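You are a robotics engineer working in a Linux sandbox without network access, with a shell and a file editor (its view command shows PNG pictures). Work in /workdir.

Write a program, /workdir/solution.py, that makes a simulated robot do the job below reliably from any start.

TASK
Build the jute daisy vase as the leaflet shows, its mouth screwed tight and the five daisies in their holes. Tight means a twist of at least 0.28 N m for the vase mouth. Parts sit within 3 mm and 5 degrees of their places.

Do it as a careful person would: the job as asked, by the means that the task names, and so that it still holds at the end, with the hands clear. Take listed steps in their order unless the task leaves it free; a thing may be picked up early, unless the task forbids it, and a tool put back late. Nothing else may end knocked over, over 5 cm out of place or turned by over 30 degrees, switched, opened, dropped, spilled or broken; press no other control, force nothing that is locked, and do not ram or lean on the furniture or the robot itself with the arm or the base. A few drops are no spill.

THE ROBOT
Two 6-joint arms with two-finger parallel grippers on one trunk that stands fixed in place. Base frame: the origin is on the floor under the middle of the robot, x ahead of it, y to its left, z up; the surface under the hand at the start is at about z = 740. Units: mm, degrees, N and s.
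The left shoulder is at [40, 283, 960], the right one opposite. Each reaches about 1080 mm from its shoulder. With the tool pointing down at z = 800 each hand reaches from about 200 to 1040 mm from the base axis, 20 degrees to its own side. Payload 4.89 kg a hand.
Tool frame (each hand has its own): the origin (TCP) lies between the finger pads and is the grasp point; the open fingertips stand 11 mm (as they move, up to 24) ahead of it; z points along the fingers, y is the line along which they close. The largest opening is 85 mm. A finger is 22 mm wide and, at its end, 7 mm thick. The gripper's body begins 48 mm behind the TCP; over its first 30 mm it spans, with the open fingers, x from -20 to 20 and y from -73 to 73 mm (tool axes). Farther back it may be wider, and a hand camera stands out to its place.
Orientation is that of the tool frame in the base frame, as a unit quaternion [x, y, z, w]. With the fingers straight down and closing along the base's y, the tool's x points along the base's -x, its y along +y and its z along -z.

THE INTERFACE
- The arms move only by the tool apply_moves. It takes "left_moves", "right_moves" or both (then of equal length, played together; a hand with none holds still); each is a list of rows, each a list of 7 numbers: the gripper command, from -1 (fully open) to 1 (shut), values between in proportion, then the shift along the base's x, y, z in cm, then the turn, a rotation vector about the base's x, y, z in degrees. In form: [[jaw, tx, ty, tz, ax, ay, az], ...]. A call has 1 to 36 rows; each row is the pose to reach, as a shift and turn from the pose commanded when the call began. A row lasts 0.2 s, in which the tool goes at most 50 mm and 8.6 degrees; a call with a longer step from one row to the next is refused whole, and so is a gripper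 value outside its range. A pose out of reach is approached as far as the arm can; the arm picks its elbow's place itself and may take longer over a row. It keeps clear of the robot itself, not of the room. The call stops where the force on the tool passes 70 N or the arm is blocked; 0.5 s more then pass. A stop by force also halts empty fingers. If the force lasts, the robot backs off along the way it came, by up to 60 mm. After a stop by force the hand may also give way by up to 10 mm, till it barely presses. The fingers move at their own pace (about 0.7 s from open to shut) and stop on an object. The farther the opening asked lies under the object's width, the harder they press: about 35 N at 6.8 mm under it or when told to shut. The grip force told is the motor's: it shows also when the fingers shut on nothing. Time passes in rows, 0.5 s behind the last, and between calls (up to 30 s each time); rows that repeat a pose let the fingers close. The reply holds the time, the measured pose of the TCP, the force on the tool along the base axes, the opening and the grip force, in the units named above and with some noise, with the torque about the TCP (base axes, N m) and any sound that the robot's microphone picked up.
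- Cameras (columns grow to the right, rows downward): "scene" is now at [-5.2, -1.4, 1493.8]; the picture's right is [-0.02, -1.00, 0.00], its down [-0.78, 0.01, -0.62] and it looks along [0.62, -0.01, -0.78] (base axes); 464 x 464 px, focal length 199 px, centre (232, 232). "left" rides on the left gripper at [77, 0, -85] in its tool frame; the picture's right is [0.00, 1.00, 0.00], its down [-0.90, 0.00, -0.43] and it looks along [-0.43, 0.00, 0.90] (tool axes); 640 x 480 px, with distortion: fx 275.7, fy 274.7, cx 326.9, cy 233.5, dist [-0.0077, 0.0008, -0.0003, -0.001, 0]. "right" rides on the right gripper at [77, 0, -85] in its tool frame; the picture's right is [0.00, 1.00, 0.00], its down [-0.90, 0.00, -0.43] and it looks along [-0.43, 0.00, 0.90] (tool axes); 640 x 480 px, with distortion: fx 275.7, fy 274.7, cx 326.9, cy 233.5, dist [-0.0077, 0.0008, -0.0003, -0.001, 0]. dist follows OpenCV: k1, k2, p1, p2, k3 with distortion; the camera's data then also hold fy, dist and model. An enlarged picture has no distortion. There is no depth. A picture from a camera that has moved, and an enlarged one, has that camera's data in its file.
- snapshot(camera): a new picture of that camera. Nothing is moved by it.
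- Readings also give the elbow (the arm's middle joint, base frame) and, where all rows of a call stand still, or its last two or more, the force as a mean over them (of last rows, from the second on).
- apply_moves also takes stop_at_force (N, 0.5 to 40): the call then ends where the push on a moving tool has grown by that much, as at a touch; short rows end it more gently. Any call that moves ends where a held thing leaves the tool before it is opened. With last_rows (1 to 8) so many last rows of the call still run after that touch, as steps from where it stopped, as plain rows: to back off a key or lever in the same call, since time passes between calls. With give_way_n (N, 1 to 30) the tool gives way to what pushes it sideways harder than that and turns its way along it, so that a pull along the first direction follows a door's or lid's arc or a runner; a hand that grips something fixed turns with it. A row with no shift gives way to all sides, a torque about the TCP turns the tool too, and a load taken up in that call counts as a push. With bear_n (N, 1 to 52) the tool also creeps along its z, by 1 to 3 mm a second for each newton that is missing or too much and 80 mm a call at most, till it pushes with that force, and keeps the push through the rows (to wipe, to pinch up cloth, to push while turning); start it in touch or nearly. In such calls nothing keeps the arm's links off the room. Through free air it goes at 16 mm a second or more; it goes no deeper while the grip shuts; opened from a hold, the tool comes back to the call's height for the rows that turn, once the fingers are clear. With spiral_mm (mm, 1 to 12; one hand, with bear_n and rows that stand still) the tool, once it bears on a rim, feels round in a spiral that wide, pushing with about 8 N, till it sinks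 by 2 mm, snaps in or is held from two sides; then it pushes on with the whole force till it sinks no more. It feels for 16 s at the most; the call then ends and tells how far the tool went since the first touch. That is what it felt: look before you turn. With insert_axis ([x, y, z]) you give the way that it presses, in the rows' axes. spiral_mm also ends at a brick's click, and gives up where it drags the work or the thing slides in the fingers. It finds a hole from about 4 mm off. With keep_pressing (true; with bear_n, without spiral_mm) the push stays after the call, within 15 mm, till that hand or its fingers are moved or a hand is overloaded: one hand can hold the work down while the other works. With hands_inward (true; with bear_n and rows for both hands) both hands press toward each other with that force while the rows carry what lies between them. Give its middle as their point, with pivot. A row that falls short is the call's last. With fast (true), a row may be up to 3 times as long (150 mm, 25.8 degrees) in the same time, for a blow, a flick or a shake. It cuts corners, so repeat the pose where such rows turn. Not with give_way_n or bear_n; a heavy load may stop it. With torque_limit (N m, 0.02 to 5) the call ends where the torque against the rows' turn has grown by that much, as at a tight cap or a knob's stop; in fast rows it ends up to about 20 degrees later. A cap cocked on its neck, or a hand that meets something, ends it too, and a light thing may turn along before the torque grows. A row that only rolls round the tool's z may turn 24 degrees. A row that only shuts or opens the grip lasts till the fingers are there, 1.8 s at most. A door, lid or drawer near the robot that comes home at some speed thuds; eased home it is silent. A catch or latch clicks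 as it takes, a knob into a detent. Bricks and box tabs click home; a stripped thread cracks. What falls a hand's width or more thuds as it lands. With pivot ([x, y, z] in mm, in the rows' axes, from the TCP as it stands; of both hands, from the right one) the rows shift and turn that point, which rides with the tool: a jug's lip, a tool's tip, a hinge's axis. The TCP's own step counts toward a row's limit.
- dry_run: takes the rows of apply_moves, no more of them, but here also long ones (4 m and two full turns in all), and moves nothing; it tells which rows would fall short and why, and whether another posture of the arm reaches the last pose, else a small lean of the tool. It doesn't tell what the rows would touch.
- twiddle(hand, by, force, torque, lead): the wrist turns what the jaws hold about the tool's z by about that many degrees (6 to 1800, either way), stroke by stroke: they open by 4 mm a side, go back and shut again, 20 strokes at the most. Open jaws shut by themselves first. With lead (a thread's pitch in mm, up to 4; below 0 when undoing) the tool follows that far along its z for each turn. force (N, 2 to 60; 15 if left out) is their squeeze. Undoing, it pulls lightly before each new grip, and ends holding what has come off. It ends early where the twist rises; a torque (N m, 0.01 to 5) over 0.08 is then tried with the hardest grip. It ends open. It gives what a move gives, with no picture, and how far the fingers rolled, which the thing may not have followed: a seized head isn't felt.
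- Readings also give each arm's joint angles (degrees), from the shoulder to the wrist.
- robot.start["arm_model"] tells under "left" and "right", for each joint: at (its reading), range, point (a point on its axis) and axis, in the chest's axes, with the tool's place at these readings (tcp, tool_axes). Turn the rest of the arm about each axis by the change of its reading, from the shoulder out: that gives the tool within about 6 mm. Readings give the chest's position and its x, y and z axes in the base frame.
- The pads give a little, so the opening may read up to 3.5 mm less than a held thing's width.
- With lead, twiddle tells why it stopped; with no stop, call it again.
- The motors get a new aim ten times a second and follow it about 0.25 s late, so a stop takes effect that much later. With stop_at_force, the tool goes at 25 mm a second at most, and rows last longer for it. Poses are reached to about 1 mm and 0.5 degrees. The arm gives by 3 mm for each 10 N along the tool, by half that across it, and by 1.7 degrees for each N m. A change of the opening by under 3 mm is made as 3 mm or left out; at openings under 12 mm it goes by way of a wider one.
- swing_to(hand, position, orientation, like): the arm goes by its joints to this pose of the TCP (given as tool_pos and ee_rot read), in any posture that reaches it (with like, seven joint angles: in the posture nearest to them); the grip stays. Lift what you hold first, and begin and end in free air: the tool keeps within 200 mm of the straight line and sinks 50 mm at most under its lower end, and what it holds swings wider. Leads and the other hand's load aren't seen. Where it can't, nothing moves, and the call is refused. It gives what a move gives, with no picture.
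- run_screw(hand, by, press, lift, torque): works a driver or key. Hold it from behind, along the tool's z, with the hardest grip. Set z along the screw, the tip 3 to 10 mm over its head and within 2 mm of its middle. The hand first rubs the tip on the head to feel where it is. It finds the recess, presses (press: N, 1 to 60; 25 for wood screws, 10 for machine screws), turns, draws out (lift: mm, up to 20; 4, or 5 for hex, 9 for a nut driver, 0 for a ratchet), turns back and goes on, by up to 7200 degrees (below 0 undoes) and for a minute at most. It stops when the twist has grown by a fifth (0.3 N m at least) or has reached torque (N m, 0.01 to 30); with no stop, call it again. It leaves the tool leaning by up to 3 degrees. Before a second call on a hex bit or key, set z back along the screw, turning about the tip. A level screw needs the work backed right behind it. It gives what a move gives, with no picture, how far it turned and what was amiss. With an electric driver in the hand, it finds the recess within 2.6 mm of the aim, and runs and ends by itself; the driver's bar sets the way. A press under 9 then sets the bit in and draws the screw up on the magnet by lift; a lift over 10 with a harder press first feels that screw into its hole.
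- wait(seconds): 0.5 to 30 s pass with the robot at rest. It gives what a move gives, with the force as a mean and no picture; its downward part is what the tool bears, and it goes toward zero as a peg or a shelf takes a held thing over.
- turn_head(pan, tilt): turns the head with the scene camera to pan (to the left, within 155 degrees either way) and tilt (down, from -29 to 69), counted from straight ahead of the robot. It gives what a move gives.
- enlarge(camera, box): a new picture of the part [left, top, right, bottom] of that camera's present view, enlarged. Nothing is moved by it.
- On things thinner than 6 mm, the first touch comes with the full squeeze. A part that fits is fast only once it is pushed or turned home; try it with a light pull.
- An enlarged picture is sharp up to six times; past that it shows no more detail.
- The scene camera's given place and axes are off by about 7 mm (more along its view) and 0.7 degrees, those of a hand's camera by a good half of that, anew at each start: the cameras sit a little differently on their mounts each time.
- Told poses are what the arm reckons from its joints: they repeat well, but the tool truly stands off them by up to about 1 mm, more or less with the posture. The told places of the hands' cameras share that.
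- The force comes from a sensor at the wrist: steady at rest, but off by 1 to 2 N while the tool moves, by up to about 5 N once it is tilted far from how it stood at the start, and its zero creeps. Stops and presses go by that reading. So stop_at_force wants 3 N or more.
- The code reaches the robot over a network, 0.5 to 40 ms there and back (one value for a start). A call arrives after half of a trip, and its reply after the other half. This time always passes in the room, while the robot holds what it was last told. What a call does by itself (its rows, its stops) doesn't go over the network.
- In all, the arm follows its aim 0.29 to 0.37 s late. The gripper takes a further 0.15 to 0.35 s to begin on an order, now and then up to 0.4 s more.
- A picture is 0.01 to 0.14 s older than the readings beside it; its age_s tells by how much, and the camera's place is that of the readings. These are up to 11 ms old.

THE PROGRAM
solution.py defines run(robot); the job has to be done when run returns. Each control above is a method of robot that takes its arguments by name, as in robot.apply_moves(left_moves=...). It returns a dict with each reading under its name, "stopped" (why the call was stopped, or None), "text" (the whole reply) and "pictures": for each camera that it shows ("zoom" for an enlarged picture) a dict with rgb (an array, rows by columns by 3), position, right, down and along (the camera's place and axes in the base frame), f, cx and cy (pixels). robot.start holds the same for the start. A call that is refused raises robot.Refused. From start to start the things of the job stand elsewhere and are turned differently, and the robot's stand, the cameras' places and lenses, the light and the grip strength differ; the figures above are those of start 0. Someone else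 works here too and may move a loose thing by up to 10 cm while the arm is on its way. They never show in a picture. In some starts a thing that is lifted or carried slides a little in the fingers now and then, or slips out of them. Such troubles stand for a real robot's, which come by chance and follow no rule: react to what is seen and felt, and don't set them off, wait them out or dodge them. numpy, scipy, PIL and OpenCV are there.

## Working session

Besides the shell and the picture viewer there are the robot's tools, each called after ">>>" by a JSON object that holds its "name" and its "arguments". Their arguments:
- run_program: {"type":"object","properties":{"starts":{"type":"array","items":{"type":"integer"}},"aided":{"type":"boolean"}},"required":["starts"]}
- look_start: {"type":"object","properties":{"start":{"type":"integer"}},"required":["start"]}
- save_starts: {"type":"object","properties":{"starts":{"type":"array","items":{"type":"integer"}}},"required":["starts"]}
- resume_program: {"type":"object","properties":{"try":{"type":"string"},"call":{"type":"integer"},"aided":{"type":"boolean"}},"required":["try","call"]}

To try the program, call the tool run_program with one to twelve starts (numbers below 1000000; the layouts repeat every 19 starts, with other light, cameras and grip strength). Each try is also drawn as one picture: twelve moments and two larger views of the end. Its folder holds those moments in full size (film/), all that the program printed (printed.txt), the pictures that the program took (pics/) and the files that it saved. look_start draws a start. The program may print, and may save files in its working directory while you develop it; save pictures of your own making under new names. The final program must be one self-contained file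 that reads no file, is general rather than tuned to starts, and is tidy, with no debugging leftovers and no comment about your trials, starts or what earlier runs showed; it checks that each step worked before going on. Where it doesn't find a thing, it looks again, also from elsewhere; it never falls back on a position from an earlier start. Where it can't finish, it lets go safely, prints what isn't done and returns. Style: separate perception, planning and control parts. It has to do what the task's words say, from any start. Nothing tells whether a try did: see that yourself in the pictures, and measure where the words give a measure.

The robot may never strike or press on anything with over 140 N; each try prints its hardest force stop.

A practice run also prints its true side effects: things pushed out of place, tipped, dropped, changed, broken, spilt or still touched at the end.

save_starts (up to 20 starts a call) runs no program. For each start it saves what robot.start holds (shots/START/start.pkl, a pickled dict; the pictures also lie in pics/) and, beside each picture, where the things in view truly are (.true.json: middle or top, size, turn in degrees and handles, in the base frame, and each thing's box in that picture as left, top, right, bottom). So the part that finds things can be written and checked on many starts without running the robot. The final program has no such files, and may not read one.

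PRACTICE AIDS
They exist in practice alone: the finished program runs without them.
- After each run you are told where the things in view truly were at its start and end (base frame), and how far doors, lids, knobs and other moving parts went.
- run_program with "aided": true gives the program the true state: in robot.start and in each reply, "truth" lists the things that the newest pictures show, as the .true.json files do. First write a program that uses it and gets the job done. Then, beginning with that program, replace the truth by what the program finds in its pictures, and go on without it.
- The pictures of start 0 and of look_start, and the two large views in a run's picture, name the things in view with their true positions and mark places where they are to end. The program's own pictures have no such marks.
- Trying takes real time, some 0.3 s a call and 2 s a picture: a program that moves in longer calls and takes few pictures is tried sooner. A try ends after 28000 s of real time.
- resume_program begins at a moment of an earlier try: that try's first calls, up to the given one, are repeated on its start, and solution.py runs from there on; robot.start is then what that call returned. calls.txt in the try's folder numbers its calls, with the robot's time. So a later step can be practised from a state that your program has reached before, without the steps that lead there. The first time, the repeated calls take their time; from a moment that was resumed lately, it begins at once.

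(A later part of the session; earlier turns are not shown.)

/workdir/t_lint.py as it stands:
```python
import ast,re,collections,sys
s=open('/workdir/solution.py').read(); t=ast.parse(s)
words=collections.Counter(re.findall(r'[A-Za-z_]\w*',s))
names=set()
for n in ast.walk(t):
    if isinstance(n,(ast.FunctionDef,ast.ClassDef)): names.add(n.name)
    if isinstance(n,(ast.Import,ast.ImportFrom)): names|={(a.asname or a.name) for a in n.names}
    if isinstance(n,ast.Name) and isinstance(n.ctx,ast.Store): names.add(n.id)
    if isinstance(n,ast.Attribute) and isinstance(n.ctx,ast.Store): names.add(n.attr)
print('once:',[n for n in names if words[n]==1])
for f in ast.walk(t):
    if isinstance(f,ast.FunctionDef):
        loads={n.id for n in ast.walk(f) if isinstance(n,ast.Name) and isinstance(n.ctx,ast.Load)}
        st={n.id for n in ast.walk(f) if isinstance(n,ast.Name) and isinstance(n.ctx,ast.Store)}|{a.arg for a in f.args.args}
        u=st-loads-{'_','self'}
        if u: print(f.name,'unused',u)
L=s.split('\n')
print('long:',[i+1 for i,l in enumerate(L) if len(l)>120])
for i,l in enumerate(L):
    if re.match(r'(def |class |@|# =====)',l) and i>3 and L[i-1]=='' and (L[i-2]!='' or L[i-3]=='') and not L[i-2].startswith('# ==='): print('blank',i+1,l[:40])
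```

View /tmp/ends.png

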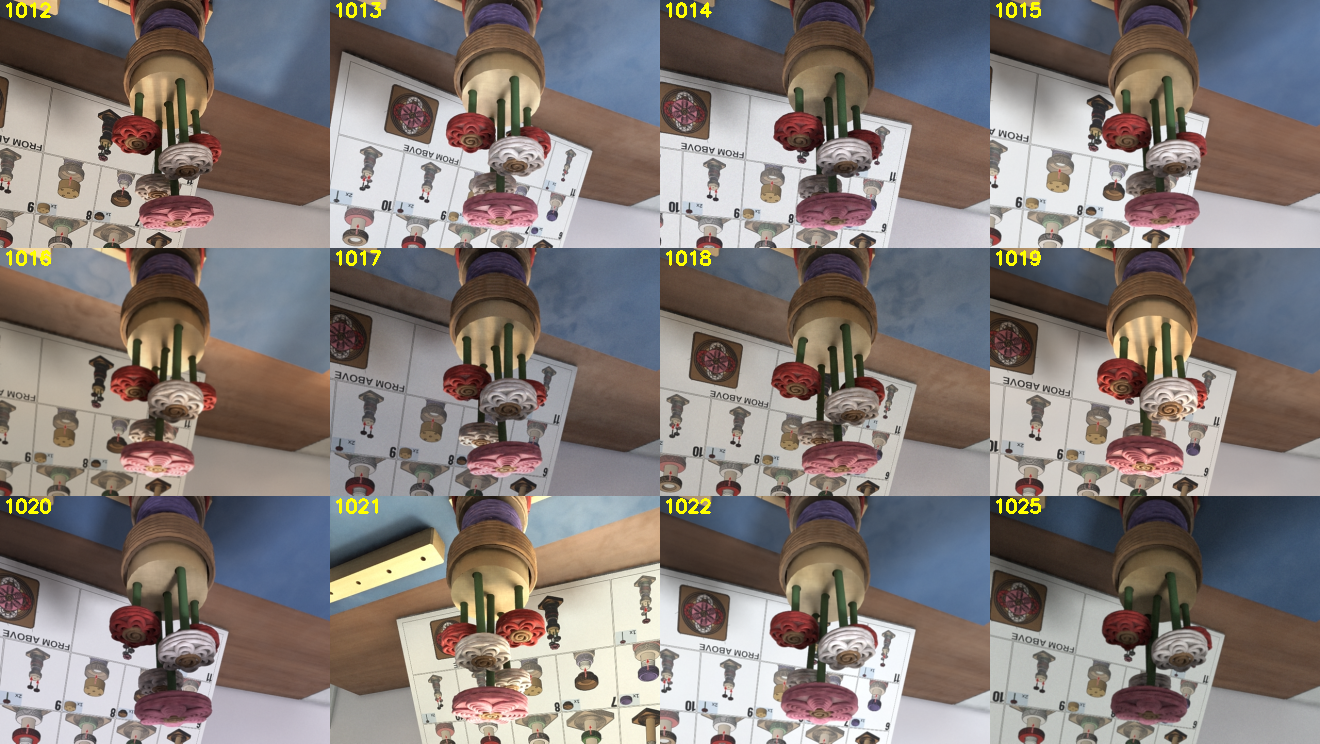

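>>> {"name": "run_program", "arguments": {"starts": [1023,1024,1026,1027,1028,1029,1030,1044,1052,1061,1067,1073]}}

```text
start 1023: the program ran to its end; ended at 837 s after 511 calls; force stops 0; side effects: none; picture: runs/054_start1023/film.png
truly, at the start (base frame, mm): green wound ring middle [677.0, 307.0, 758.0], turned 123.0 degrees; cream wound ring middle [679.0, 92.0, 758.0], turned -102.0 degrees; red wound ring middle [585.0, 275.0, 758.0], turned -90.0 degrees; beige wound ring middle [665.0, 205.0, 758.0], turned -90.0 degrees; purple wound ring middle [530.0, 123.0, 758.0], turned 110.0 degrees; five-hole stem block middle [569.0, -175.0, 762.0], turned 84.0 degrees; short twine daisy middle [734.0, -285.0, 754.0], turned 147.0 degrees; short twine daisy middle [734.0, -20.0, 754.0], turned 60.0 degrees; middling twine daisy middle [667.0, -74.0, 758.0], turned 134.0 degrees; middling twine daisy middle [661.0, -336.0, 753.0], turned 45.0 degrees; tall twine daisy middle [740.0, -129.0, 757.0], turned -159.0 degrees; vase mouth middle [551.0, -89.0, 764.0], turned -176.0 degrees; vase foot middle [625.0, 5.0, 812.0], turned -90.0 degrees; project board middle [625.0, 5.0, 756.0], turned -90.0 degrees
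truly, at the end (base frame, mm): green wound ring middle [624.0, 5.0, 774.0], turned 87.0 degrees; cream wound ring middle [625.0, 4.0, 793.0], turned -115.0 degrees; red wound ring middle [625.0, 6.0, 812.0], turned -120.0 degrees; beige wound ring middle [625.0, 6.0, 831.0], turned -120.0 degrees; purple wound ring middle [625.0, 6.0, 850.0], turned 90.0 degrees; five-hole stem block middle [625.0, 5.0, 889.0], turned -90.0 degrees; short twine daisy middle [625.0, -14.0, 908.0], turned 7.0 degrees; short twine daisy middle [626.0, 23.0, 908.0], turned 17.0 degrees; middling twine daisy middle [607.0, 7.0, 919.0], turned 135.0 degrees; middling twine daisy middle [645.0, 5.0, 919.0], turned 165.0 degrees; tall twine daisy middle [625.0, 5.0, 931.0], turned 138.0 degrees; vase mouth middle [625.0, 5.0, 875.0], turned 118.0 degrees
The mouth is tight: it bore 0.71 N m.
stem block: it slipped out of the fingers; looking again.
middling white daisy: it slipped out of the fingers; looking again.
The daisies stand within 2.0 mm of their places.
The vase is built.

start 1024: the program ran to its end; ended at 794 s after 463 calls; force stops 0; side effects: none; picture: runs/054_start1024/film.png
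truly, at the start (base frame, mm): green wound ring middle [648.0, 350.0, 758.0], turned -29.0 degrees; cream wound ring middle [764.0, 263.0, 758.0], turned -15.0 degrees; red wound ring middle [731.0, 481.0, 758.0], turned -90.0 degrees; beige wound ring middle [765.0, 355.0, 758.0], turned -90.0 degrees; purple wound ring middle [645.0, 267.0, 758.0], turned -168.0 degrees; five-hole stem block middle [637.0, -100.0, 762.0], turned -12.0 degrees; short twine daisy middle [743.0, -233.0, 749.0], turned -119.0 degrees; short twine daisy middle [825.0, -22.0, 764.0], turned -14.0 degrees; middling twine daisy middle [810.0, 99.0, 758.0], turned -171.0 degrees; middling twine daisy middle [748.0, -108.0, 758.0], turned -180.0 degrees; tall twine daisy middle [731.0, -43.0, 761.0], turned 178.0 degrees; vase mouth middle [675.0, 40.0, 764.0], turned -90.0 degrees; vase foot middle [725.0, 155.0, 812.0], turned -90.0 degrees; project board middle [725.0, 155.0, 756.0], turned -90.0 degrees
truly, at the end (base frame, mm): green wound ring middle [725.0, 155.0, 774.0], turned -52.0 degrees; cream wound ring middle [725.0, 156.0, 793.0], turned -25.0 degrees; red wound ring middle [725.0, 156.0, 812.0], turned -122.0 degrees; beige wound ring middle [725.0, 154.0, 831.0], turned -110.0 degrees; purple wound ring middle [725.0, 154.0, 850.0], turned -176.0 degrees; five-hole stem block middle [725.0, 155.0, 889.0], turned 1.0 degrees; short twine daisy middle [725.0, 174.0, 908.0], turned 163.0 degrees; short twine daisy middle [724.0, 136.0, 908.0], turned -8.0 degrees; middling twine daisy middle [745.0, 155.0, 919.0], turned -38.0 degrees; middling twine daisy middle [706.0, 153.0, 919.0], turned 19.0 degrees; tall twine daisy middle [724.0, 154.0, 931.0], turned 21.0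 degrees; vase mouth middle [725.0, 155.0, 875.0], turned 176.0 degrees
The mouth is tight: it bore 0.84 N m.
short red daisy: it slipped out of the fingers; looking again.
The daisies stand within 1.9 mm of their places.
The vase is built.

start 1026: the program ran to its end; ended at 744 s after 465 calls; force stops 0; side effects: none; picture: runs/054_start1026/film.png
truly, at the start (base frame, mm): green wound ring middle [570.0, 66.0, 758.0], turned -9.0 degrees; cream wound ring middle [702.0, 185.0, 758.0], turned 89.0 degrees; red wound ring middle [595.0, 287.0, 758.0], turned -134.0 degrees; beige wound ring middle [769.0, 263.0, 758.0], turned -133.0 degrees; purple wound ring middle [750.0, 343.0, 758.0], turned -89.0 degrees; five-hole stem block middle [570.0, -192.0, 762.0], turned -164.0 degrees; short twine daisy middle [743.0, -329.0, 749.0], turned 133.0 degrees; short twine daisy middle [771.0, 28.0, 764.0], turned -154.0 degrees; middling twine daisy middle [764.0, -63.0, 788.0], turned -104.0 degrees; middling twine daisy middle [697.0, -205.0, 758.0], turned 3.0 degrees; tall twine daisy middle [729.0, -146.0, 803.0], turned -90.0 degrees; vase mouth middle [579.0, -42.0, 764.0], turned 10.0 degrees; vase foot middle [675.0, 55.0, 812.0], turned -90.0 degrees; project board middle [675.0, 55.0, 756.0], turned -90.0 degrees
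truly, at the end (base frame, mm): green wound ring middle [676.0, 55.0, 774.0], turned -12.0 degrees; cream wound ring middle [675.0, 55.0, 793.0], turned 74.0 degrees; red wound ring middle [676.0, 56.0, 812.0], turned -160.0 degrees; beige wound ring middle [675.0, 56.0, 831.0], turned -159.0 degrees; purple wound ring middle [676.0, 56.0, 850.0], turned -130.0 degrees; five-hole stem block middle [675.0, 56.0, 889.0], turned 180.0 degrees; short twine daisy middle [674.0, 37.0, 908.0], turned -104.0 degrees; short twine daisy middle [675.0, 76.0, 908.0], turned -152.0 degrees; middling twine daisy middle [657.0, 55.0, 919.0], turned 160.0 degrees; middling twine daisy middle [696.0, 55.0, 919.0], turned 141.0 degrees; tall twine daisy middle [676.0, 55.0, 931.0], turned -41.0 degrees; vase mouth middle [675.0, 55.0, 875.0], turned -52.0 degrees
The mouth is tight: it bore 0.96 N m.
The daisies stand within 1.8 mm of their places.
The vase is built.

start 1027: the program ran to its end; ended at 824 s after 486 calls; force stops 0; side effects: none; picture: runs/054_start1027/film.png
truly, at the start (base frame, mm): green wound ring middle [641.0, 265.0, 758.0], turned 101.0 degrees; cream wound ring middle [813.0, 134.0, 758.0], turned -165.0 degrees; red wound ring middle [783.0, 366.0, 758.0], turned -129.0 degrees; beige wound ring middle [765.0, 255.0, 758.0], turned -90.0 degrees; purple wound ring middle [742.0, 448.0, 749.0], turned -175.0 degrees; five-hole stem block middle [667.0, -188.0, 762.0], turned -23.0 degrees; short twine daisy middle [636.0, 27.0, 764.0], turned -21.0 degrees; short twine daisy middle [743.0, -92.0, 764.0], turned 175.0 degrees; middling twine daisy middle [843.0, 200.0, 753.0], turned 161.0 degrees; middling twine daisy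 middle [791.0, -330.0, 749.0], turned 178.0 degrees; tall twine daisy middle [868.0, -72.0, 757.0], turned -132.0 degrees; vase mouth middle [675.0, -60.0, 764.0], turned -90.0 degrees; vase foot middle [725.0, 55.0, 812.0], turned -90.0 degrees; project board middle [725.0, 55.0, 756.0], turned -90.0 degrees; vase leaflet middle [1011.0, 98.0, 873.0], turned -88.0 degrees
truly, at the end (base frame, mm): green wound ring middle [726.0, 55.0, 774.0], turned 80.0 degrees; cream wound ring middle [726.0, 55.0, 793.0], turned -172.0 degrees; red wound ring middle [726.0, 55.0, 812.0], turned -154.0 degrees; beige wound ring middle [726.0, 55.0, 831.0], turned -120.0 degrees; purple wound ring middle [725.0, 55.0, 850.0], turned 139.0 degrees; five-hole stem block middle [724.0, 56.0, 889.0], turned 0.0 degrees; short twine daisy middle [724.0, 76.0, 908.0], turned 164.0 degrees; short twine daisy middle [725.0, 36.0, 908.0], turned 169.0 degrees; middling twine daisy middle [706.0, 54.0, 919.0], turned 34.0 degrees; middling twine daisy middle [744.0, 54.0, 919.0], turned 178.0 degrees; tall twine daisy middle [724.0, 56.0, 931.0], turned -91.0 degrees; vase mouth middle [725.0, 55.0, 875.0], turned -151.0 degrees
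purple ring: it is not where it was; looking again.
The mouth is tight: it bore 0.82 N m.
stem block: it slipped out of the fingers; looking again.
The daisies stand within 2.1 mm of their places.
The vase is built.

start 1028: the program ran to its end; ended at 715 s after 442 calls; force stops 0; side effects: none; picture: runs/054_start1028/film.png
truly, at the start (base frame, mm): green wound ring middle [674.0, 236.0, 758.0], turned -16.0 degrees; cream wound ring middle [875.0, 95.0, 758.0], turned 83.0 degrees; red wound ring middle [747.0, 358.0, 758.0], turned -23.0 degrees; beige wound ring middle [775.0, 245.0, 758.0], turned -170.0 degrees; purple wound ring middle [725.0, 165.0, 758.0], turned -90.0 degrees; five-hole stem block middle [675.0, 88.0, 762.0], turned 49.0 degrees; short twine daisy middle [732.0, -45.0, 764.0], turned 26.0 degrees; short twine daisy middle [860.0, 172.0, 764.0], turned 151.0 degrees; middling twine daisy middle [770.0, -122.0, 758.0], turned -169.0 degrees; middling twine daisy middle [863.0, -312.0, 753.0], turned 166.0 degrees; tall twine daisy middle [921.0, -127.0, 752.0], turned -36.0 degrees; vase mouth middle [794.0, -285.0, 761.0], turned -2.0 degrees; vase foot middle [775.0, 55.0, 812.0], turned -90.0 degrees; project board middle [775.0, 55.0, 756.0], turned -90.0 degrees
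truly, at the end (base frame, mm): green wound ring middle [774.0, 55.0, 774.0], turned -29.0 degrees; cream wound ring middle [775.0, 54.0, 793.0], turned 64.0 degrees; red wound ring middle [775.0, 55.0, 812.0], turned -47.0 degrees; beige wound ring middle [775.0, 55.0, 831.0], turned 180.0 degrees; purple wound ring middle [775.0, 55.0, 850.0], turned -105.0 degrees; five-hole stem block middle [775.0, 55.0, 889.0], turned -180.0 degrees; short twine daisy middle [774.0, 37.0, 908.0], turned 158.0 degrees; short twine daisy middle [775.0, 75.0, 908.0], turned 1.0 degrees; middling twine daisy middle [796.0, 54.0, 919.0], turned -165.0 degrees; middling twine daisy middle [757.0, 57.0, 919.0], turned -48.0 degrees; tall twine daisy middle [776.0, 55.0, 931.0], turned -1.0 degrees; vase mouth middle [775.0, 55.0, 875.0], turned -42.0 degrees
cream ring: it slipped out of the fingers; looking again.
The mouth is tight: it bore 1.14 N m.
The daisies stand within 2.3 mm of their places.
The vase is built.

start 1029: the program ran to its end; ended at 713 s after 428 calls; force stops 0; side effects: none; picture: runs/054_start1029/film.png
truly, at the start (base frame, mm): green wound ring middle [524.0, 130.0, 758.0], turned 74.0 degrees; cream wound ring middle [608.0, -154.0, 758.0], turned 27.0 degrees; red wound ring middle [633.0, 239.0, 758.0], turned -136.0 degrees; beige wound ring middle [665.0, 155.0, 758.0], turned -90.0 degrees; purple wound ring middle [718.0, 228.0, 758.0], turned 87.0 degrees; five-hole stem block middle [616.0, -281.0, 762.0], turned -68.0 degrees; short twine daisy middle [543.0, -238.0, 764.0], turned 95.0 degrees; short twine daisy middle [768.0, -18.0, 749.0], turned -85.0 degrees; middling twine daisy middle [767.0, -90.0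, 779.0], turned -102.0 degrees; middling twine daisy middle [709.0, -398.0, 749.0], turned 72.0 degrees; tall twine daisy middle [729.0, -94.0, 761.0], turned -171.0 degrees; vase mouth middle [619.0, -433.0, 755.0], turned -71.0 degrees; vase foot middle [625.0, -45.0, 812.0], turned -90.0 degrees; project board middle [625.0, -45.0, 756.0], turned -90.0 degrees
truly, at the end (base frame, mm): green wound ring middle [625.0, -45.0, 774.0], turned 52.0 degrees; cream wound ring middle [625.0, -45.0, 793.0], turned 33.0 degrees; red wound ring middle [625.0, -45.0, 812.0], turned -176.0 degrees; beige wound ring middle [625.0, -46.0, 831.0], turned -123.0 degrees; purple wound ring middle [625.0, -45.0, 850.0], turned 51.0 degrees; five-hole stem block middle [625.0, -44.0, 889.0], turned 0.0 degrees; short twine daisy middle [624.0, -25.0, 908.0], turned 159.0 degrees; short twine daisy middle [624.0, -64.0, 908.0], turned 31.0 degrees; middling twine daisy middle [606.0, -45.0, 919.0], turned -108.0 degrees; middling twine daisy middle [644.0, -45.0, 919.0], turned -173.0 degrees; tall twine daisy middle [624.0, -46.0, 931.0], turned 4.0 degrees; vase mouth middle [625.0, -45.0, 875.0], turned -103.0 degrees
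The mouth is tight: it bore 1.04 N m.
The daisies stand within 1.4 mm of their places.
The vase is built.

start 1030: the program ran to its end; ended at 693 s after 430 calls; force stops 0; side effects: none; picture: runs/054_start1030/film.png
truly, at the start (base frame, mm): green wound ring middle [660.0, 381.0, 758.0], turned -33.0 degrees; cream wound ring middle [720.0, 201.0, 758.0], turned 122.0 degrees; red wound ring middle [547.0, 319.0, 758.0], turned -69.0 degrees; beige wound ring middle [665.0, 305.0, 758.0], turned -90.0 degrees; purple wound ring middle [538.0, 172.0, 758.0], turned -121.0 degrees; five-hole stem block middle [617.0, -251.0, 757.0], turned -102.0 degrees; short twine daisy middle [737.0, -193.0, 754.0], turned 127.0 degrees; short twine daisy middle [771.0, 221.0, 768.0], turned -101.0 degrees; middling twine daisy middle [759.0, 28.0, 753.0], turned -137.0 degrees; middling twine daisy middle [698.0, -280.0, 749.0], turned -85.0 degrees; tall twine daisy middle [623.0, -18.0, 761.0], turned 19.0 degrees; vase mouth middle [555.0, 1.0, 764.0], turned 115.0 degrees; vase foot middle [625.0, 105.0, 812.0], turned -90.0 degrees; project board middle [625.0, 105.0, 756.0], turned -90.0 degrees
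truly, at the end (base frame, mm): green wound ring middle [626.0, 105.0, 774.0], turned -70.0 degrees; cream wound ring middle [626.0, 105.0, 793.0], turned 104.0 degrees; red wound ring middle [625.0, 106.0, 812.0], turned -97.0 degrees; beige wound ring middle [626.0, 105.0, 831.0], turned -122.0 degrees; purple wound ring middle [626.0, 106.0, 850.0], turned -134.0 degrees; five-hole stem block middle [625.0, 105.0, 889.0], turned -89.0 degrees; short twine daisy middle [625.0, 86.0, 908.0], turned 100.0 degrees; short twine daisy middle [624.0, 124.0, 908.0], turned 22.0 degrees; middling twine daisy middle [606.0, 106.0, 919.0], turned -57.0 degrees; middling twine daisy middle [645.0, 104.0, 919.0], turned -10.0 degrees; tall twine daisy middle [624.0, 107.0, 931.0], turned -131.0 degrees; vase mouth middle [625.0, 105.0, 875.0], turned 53.0 degrees
The mouth is tight: it bore 1.08 N m.
The daisies stand within 2.4 mm of their places.
The vase is built.

start 1044: the program ran to its end; ended at 895 s after 540 calls; force stops 0; side effects: none; picture: runs/054_start1044/film.png
truly, at the start (base frame, mm): green wound ring middle [743.0, 142.0, 758.0], turned 25.0 degrees; cream wound ring middle [876.0, 218.0, 758.0], turned 92.0 degrees; red wound ring middle [675.0, 273.0, 758.0], turned 123.0 degrees; beige wound ring middle [865.0, 89.0, 758.0], turned 86.0 degrees; purple wound ring middle [684.0, 24.0, 758.0], turned 73.0 degrees; five-hole stem block middle [739.0, -145.0, 762.0], turned 148.0 degrees; short twine daisy middle [873.0, -261.0, 764.0], turned -169.0 degrees; short twine daisy middle [875.0, 15.0, 756.0], turned 36.0 degrees; middling twine daisy middle [898.0, -66.0, 754.0], turned -65.0 degrees; middling twine daisy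 middle [667.0, -200.0, 754.0], turned 101.0 degrees; tall twine daisy middle [799.0, -43.0, 761.0], turned 128.0 degrees; vase mouth middle [725.0, -60.0, 764.0], turned -90.0 degrees; vase foot middle [775.0, 55.0, 812.0], turned -90.0 degrees
truly, at the end (base frame, mm): green wound ring middle [775.0, 56.0, 774.0], turned 25.0 degrees; cream wound ring middle [775.0, 56.0, 793.0], turned 86.0 degrees; red wound ring middle [775.0, 55.0, 812.0], turned 100.0 degrees; beige wound ring middle [775.0, 55.0, 831.0], turned 130.0 degrees; purple wound ring middle [775.0, 56.0, 850.0], turned 62.0 degrees; five-hole stem block middle [775.0, 55.0, 889.0], turned 90.0 degrees; short twine daisy middle [775.0, 34.0, 908.0], turned -12.0 degrees; short twine daisy middle [774.0, 75.0, 908.0], turned -34.0 degrees; middling twine daisy middle [757.0, 56.0, 919.0], turned 144.0 degrees; middling twine daisy middle [794.0, 56.0, 919.0], turned 165.0 degrees; tall twine daisy middle [774.0, 53.0, 931.0], turned 169.0 degrees; vase mouth middle [775.0, 55.0, 875.0], turned -156.0 degrees
The mouth is tight: it bore 0.83 N m.
short red daisy: it does not go in; looking again.
The daisies stand within 2.3 mm of their places.
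The vase is built.

start 1052: the program ran to its end; ended at 679 s after 416 calls; force stops 0; side effects: none; picture: runs/054_start1052/film.png
truly, at the start (base frame, mm): green wound ring middle [678.0, 147.0, 758.0], turned 21.0 degrees; cream wound ring middle [756.0, 94.0, 758.0], turned -4.0 degrees; red wound ring middle [734.0, 319.0, 758.0], turned -132.0 degrees; beige wound ring middle [789.0, 184.0, 758.0], turned -172.0 degrees; purple wound ring middle [632.0, 64.0, 758.0], turned 2.0 degrees; five-hole stem block middle [641.0, -215.0, 762.0], turned 116.0 degrees; short twine daisy middle [837.0, -407.0, 768.0], turned -25.0 degrees; short twine daisy middle [825.0, 35.0, 755.0], turned -121.0 degrees; middling twine daisy middle [811.0, -95.0, 758.0], turned 162.0 degrees; middling twine daisy middle [845.0, -275.0, 753.0], turned 37.0 degrees; tall twine daisy middle [755.0, -212.0, 774.0], turned -107.0 degrees; vase mouth middle [642.0, -113.0, 764.0], turned -113.0 degrees; vase foot middle [725.0, 5.0, 812.0], turned -90.0 degrees; project board middle [725.0, 5.0, 756.0], turned -90.0 degrees
truly, at the end (base frame, mm): green wound ring middle [724.0, 5.0, 774.0], turned 12.0 degrees; cream wound ring middle [725.0, 6.0, 793.0], turned -10.0 degrees; red wound ring middle [726.0, 4.0, 812.0], turned -158.0 degrees; beige wound ring middle [724.0, 6.0, 831.0], turned 169.0 degrees; purple wound ring middle [725.0, 6.0, 850.0], turned -11.0 degrees; five-hole stem block middle [724.0, 5.0, 889.0], turned 90.0 degrees; short twine daisy middle [724.0, -13.0, 908.0], turned 124.0 degrees; short twine daisy middle [724.0, 25.0, 908.0], turned 107.0 degrees; middling twine daisy middle [706.0, 6.0, 919.0], turned 114.0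 degrees; middling twine daisy middle [743.0, 7.0, 919.0], turned 165.0 degrees; tall twine daisy middle [725.0, 5.0, 931.0], turned 169.0 degrees; vase mouth middle [725.0, 5.0, 875.0], turned -164.0 degrees
The mouth is tight: it bore 0.87 N m.
The daisies stand within 2.6 mm of their places.
The vase is built.

start 1061: the program ran to its end; ended at 672 s after 410 calls; force stops 0; side effects: none; picture: runs/054_start1061/film.png
truly, at the start (base frame, mm): green wound ring middle [677.0, 307.0, 758.0], turned 123.0 degrees; cream wound ring middle [679.0, 92.0, 758.0], turned -102.0 degrees; red wound ring middle [585.0, 275.0, 758.0], turned -90.0 degrees; beige wound ring middle [665.0, 205.0, 758.0], turned -90.0 degrees; purple wound ring middle [530.0, 123.0, 758.0], turned 110.0 degrees; five-hole stem block middle [569.0, -175.0, 762.0], turned 84.0 degrees; short twine daisy middle [734.0, -285.0, 754.0], turned 147.0 degrees; short twine daisy middle [734.0, -20.0, 754.0], turned 60.0 degrees; middling twine daisy middle [667.0, -74.0, 758.0], turned 134.0 degrees; middling twine daisy middle [661.0, -336.0, 753.0], turned 45.0 degrees; tall twine daisy middle [740.0, -129.0, 757.0], turned -159.0 degrees; vase mouth middle [551.0, -89.0, 764.0], turned -176.0 degrees; vase foot middle [625.0, 5.0, 812.0], turned -90.0 degrees; project board middle [625.0, 5.0, 756.0], turned -90.0 degrees
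truly, at the end (base frame, mm): green wound ring middle [625.0, 5.0, 774.0], turned 92.0 degrees; cream wound ring middle [625.0, 6.0, 793.0], turned -117.0 degrees; red wound ring middle [625.0, 5.0, 812.0], turned -117.0 degrees; beige wound ring middle [625.0, 5.0, 831.0], turned -120.0 degrees; purple wound ring middle [626.0, 5.0, 850.0], turned 83.0 degrees; five-hole stem block middle [624.0, 5.0, 889.0], turned 90.0 degrees; short twine daisy middle [625.0, -14.0, 908.0], turned 7.0 degrees; short twine daisy middle [624.0, 23.0, 908.0], turned 18.0 degrees; middling twine daisy middle [606.0, 6.0, 919.0], turned 120.0 degrees; middling twine daisy middle [645.0, 6.0, 919.0], turned 165.0 degrees; tall twine daisy middle [624.0, 5.0, 931.0], turned 117.0 degrees; vase mouth middle [625.0, 5.0, 875.0], turned 122.0 degrees
The mouth is tight: it bore 1.05 N m.
The daisies stand within 1.6 mm of their places.
The vase is built.

start 1067: the program ran to its end; ended at 771 s after 446 calls; force stops 0; side effects: none; picture: runs/054_start1067/film.png
truly, at the start (base frame, mm): green wound ring middle [524.0, 130.0, 758.0], turned 75.0 degrees; cream wound ring middle [608.0, -154.0, 758.0], turned 27.0 degrees; red wound ring middle [633.0, 239.0, 758.0], turned -136.0 degrees; beige wound ring middle [665.0, 155.0, 758.0], turned -90.0 degrees; purple wound ring middle [718.0, 228.0, 758.0], turned 88.0 degrees; five-hole stem block middle [616.0, -281.0, 762.0], turned -68.0 degrees; short twine daisy middle [543.0, -238.0, 764.0], turned 95.0 degrees; short twine daisy middle [768.0, -17.0, 749.0], turned -85.0 degrees; middling twine daisy middle [768.0, -90.0, 779.0], turned -102.0 degrees; middling twine daisy middle [709.0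, -398.0, 749.0], turned 72.0 degrees; tall twine daisy middle [729.0, -94.0, 761.0], turned -171.0 degrees; vase mouth middle [619.0, -433.0, 755.0], turned -71.0 degrees; vase foot middle [625.0, -45.0, 812.0], turned -90.0 degrees; project board middle [625.0, -45.0, 756.0], turned -90.0 degrees
truly, at the end (base frame, mm): green wound ring middle [625.0, -46.0, 774.0], turned 54.0 degrees; cream wound ring middle [625.0, -45.0, 793.0], turned 31.0 degrees; red wound ring middle [625.0, -45.0, 812.0], turned -172.0 degrees; beige wound ring middle [625.0, -44.0, 831.0], turned -120.0 degrees; purple wound ring middle [625.0, -44.0, 850.0], turned 61.0 degrees; five-hole stem block middle [625.0, -46.0, 889.0], turned 0.0 degrees; short twine daisy middle [625.0, -26.0, 908.0], turned 168.0 degrees; short twine daisy middle [625.0, -64.0, 908.0], turned 33.0 degrees; middling twine daisy middle [607.0, -44.0, 919.0], turned -107.0 degrees; middling twine daisy middle [645.0, -44.0, 919.0], turned -173.0 degrees; tall twine daisy middle [625.0, -46.0, 931.0], turned 9.0 degrees; vase mouth middle [625.0, -45.0, 875.0], turned -102.0 degrees
beige ring: it slipped out of the fingers; looking again.
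The mouth is tight: it bore 0.77 N m.
The daisies stand within 1.0 mm of their places.
The vase is built.

start 1073: the program ran to its end; ended at 692 s after 428 calls; force stops 0; side effects: none; picture: runs/054_start1073/film.png
truly, at the start (base frame, mm): green wound ring middle [620.0, 245.0, 758.0], turned -90.0 degrees; cream wound ring middle [743.0, 167.0, 758.0], turned -30.0 degrees; red wound ring middle [678.0, 347.0, 758.0], turned -159.0 degrees; beige wound ring middle [715.0, 255.0, 758.0], turned -90.0 degrees; purple wound ring middle [579.0, 40.0, 758.0], turned -111.0 degrees; five-hole stem block middle [554.0, -159.0, 759.0], turned 103.0 degrees; short twine daisy middle [785.0, -211.0, 764.0], turned -114.0 degrees; short twine daisy middle [760.0, 56.0, 764.0], turned 179.0 degrees; middling twine daisy middle [703.0, -137.0, 758.0], turned -4.0 degrees; middling twine daisy middle [664.0, -206.0, 758.0], turned 76.0 degrees; tall twine daisy middle [780.0, -36.0, 761.0], turned 178.0 degrees; vase mouth middle [575.0, -47.0, 764.0], turned -134.0 degrees; vase foot middle [675.0, 55.0, 812.0], turned -90.0 degrees; project board middle [675.0, 55.0, 756.0], turned -90.0 degrees
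truly, at the end (base frame, mm): green wound ring middle [675.0, 55.0, 774.0], turned -107.0 degrees; cream wound ring middle [674.0, 55.0, 793.0], turned -47.0 degrees; red wound ring middle [675.0, 55.0, 812.0], turned 166.0 degrees; beige wound ring middle [675.0, 56.0, 831.0], turned -115.0 degrees; purple wound ring middle [675.0, 56.0, 850.0], turned -116.0 degrees; five-hole stem block middle [674.0, 55.0, 889.0], turned 90.0 degrees; short twine daisy middle [675.0, 36.0, 908.0], turned 165.0 degrees; short twine daisy middle [675.0, 74.0, 908.0], turned -2.0 degrees; middling twine daisy middle [654.0, 56.0, 919.0], turned 124.0 degrees; middling twine daisy middle [695.0, 56.0, 919.0], turned 168.0 degrees; tall twine daisy middle [674.0, 55.0, 931.0], turned -21.0 degrees; vase mouth middle [675.0, 55.0, 875.0], turned 178.0 degrees
The mouth is tight: it bore 0.99 N m.
The daisies stand within 2.2 mm of their places.
The vase is built.
```

```bash
cd /workdir && cmp solution.py final_053.py && echo "same file as tried" && python t_lint.py; cat runs/05[34]_start*/printed.txt | grep "looking again" | sed 's/.*: //' | sort | uniq -c; grep -l slipped runs/05[34]_start*/printed.txt | wc -l; cat runs/05[34]_start*/printed.txt | grep -o "bore [0-9.]*" | sort | sed -n '1p;$p'; cat runs/05[34]_start*/printed.txt | grep -o "within [0-9.]*" | sort | tail -1; grep -n "#" solution.py | grep -v "====\|----" | cut -c1-170
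```

```text
same file as tried
once: ['__call__', '__matmul__']
long: []
      1 it does not go in; looking again.
      2 it has been moved; looking again.
      1 it is not where it was; looking again.
      9 it slipped out of the fingers; looking again.
8
bore 0.71
bore 1.14
within 2.9
21:# Geometry
154:# The kit and the robot's hand
166:    tint: tuple          # log red/green, log blue/green and log brightness, against the board's
207:HOLE_SLOPE = 0.058      # of a stem that leans on a wall of its hole
224:# The board's frame lies in the middle of its top, the leaflet's in the middle of its lower edge.
303:    failed: list = field(default_factory=list)      # grasps that have led to trouble in the present step
304:    unsure: list = field(default_factory=list)      # parts that may or may not be in their seats
374:# Perception: pictures and camera calibration
528:# Perception: fitting outlines to the edges in pictures
531:# How the colour changes outward across an edge.
681:# Perception: the board, the vase's foot and the leaflet
751:               for level in (-0.75, -0.6, -0.45)]   # a sheen on the wood takes away from its colour
760:# Perception: finding the loose parts
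764:FAINT, SURE, CLEAR = 0.35, 0.45, 0.58    # scores of a fit
1078:# Perception: close looks at one part
1214:    if kind.shape == "ring":    # by its outline alone, the ring under it may pass for it
1258:# Planning: the arm's reach, clearances and routes
1484:# Planning: grasps and places
1497:    slant: float         # from the tool's z to the part's downward axis, toward the camera's side
1504:    builds: bool         # else the part is only put down where it can be taken better
1655:    outward = 0.4 * at_height(daisy.pose(pivot * Z) - centred.pos, 0)     # past the head of the tall one
1736:# Control: the arms and the cameras
1739:STROKE_END = 162.0      # the wrist's roll, either way, while it screws
1780:        self.held = None        # the part in the fingers, in the tool frame
1782:        self.aim = self.pose.pos    # where the tool is reckoned to have been told to go
1912:# The job
1915:TIGHT = 0.28            # N m, as the task asks
1916:TIGHTEN_TO = 0.7        # the mouth rubs on the rings before it is home, so the twist is taken well past that
1918:PASSES = 16             # at building a part in or at setting things right, for each part
1923:        self.troubles = (Trouble, robot.Refused, ValueError)    # the last: pictures that give a fit nothing to go on
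1927:        self.side = LEFT    # of the arm that was last at work
1928:        self.ready = False  # whether the fixtures are found and the cameras calibrated
1929:        self.stale = False  # whether the loose parts may have moved since they were listed
1930:        self.tried = None   # the grasp that was last planned
1931:        self.astray = False  # whether a part was taken up and has not been accounted for since
2158:        if held.kind is not TALL:   # its way down leads between the other heads, which would hide its stem
2210:        if kind is TALL:    # it leans too far if it settles in a corner of its hole, so the pads centre it once more
```

View /workdir/runs/054_start1073/film.png

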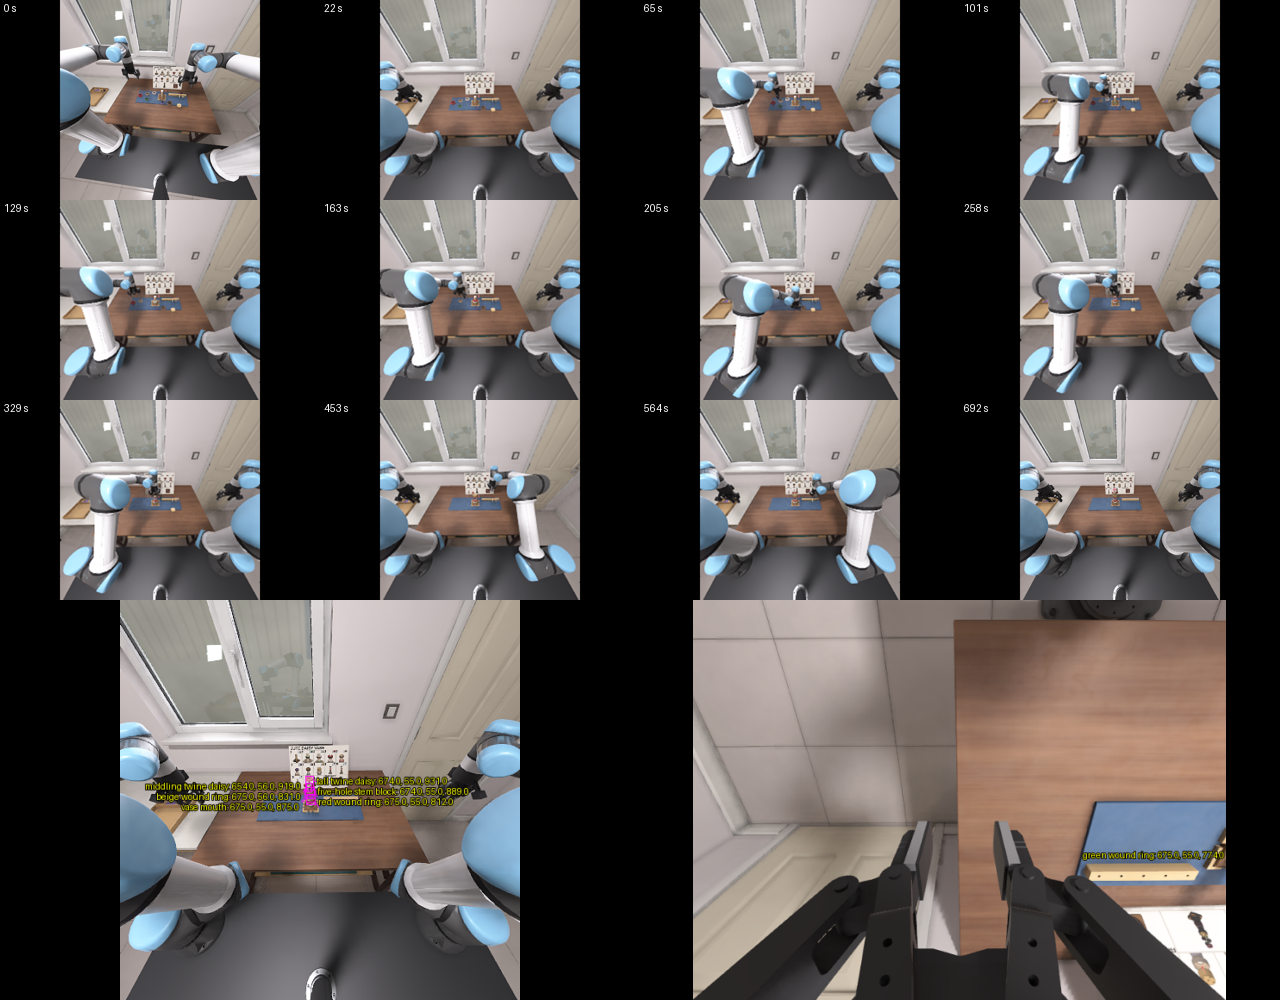

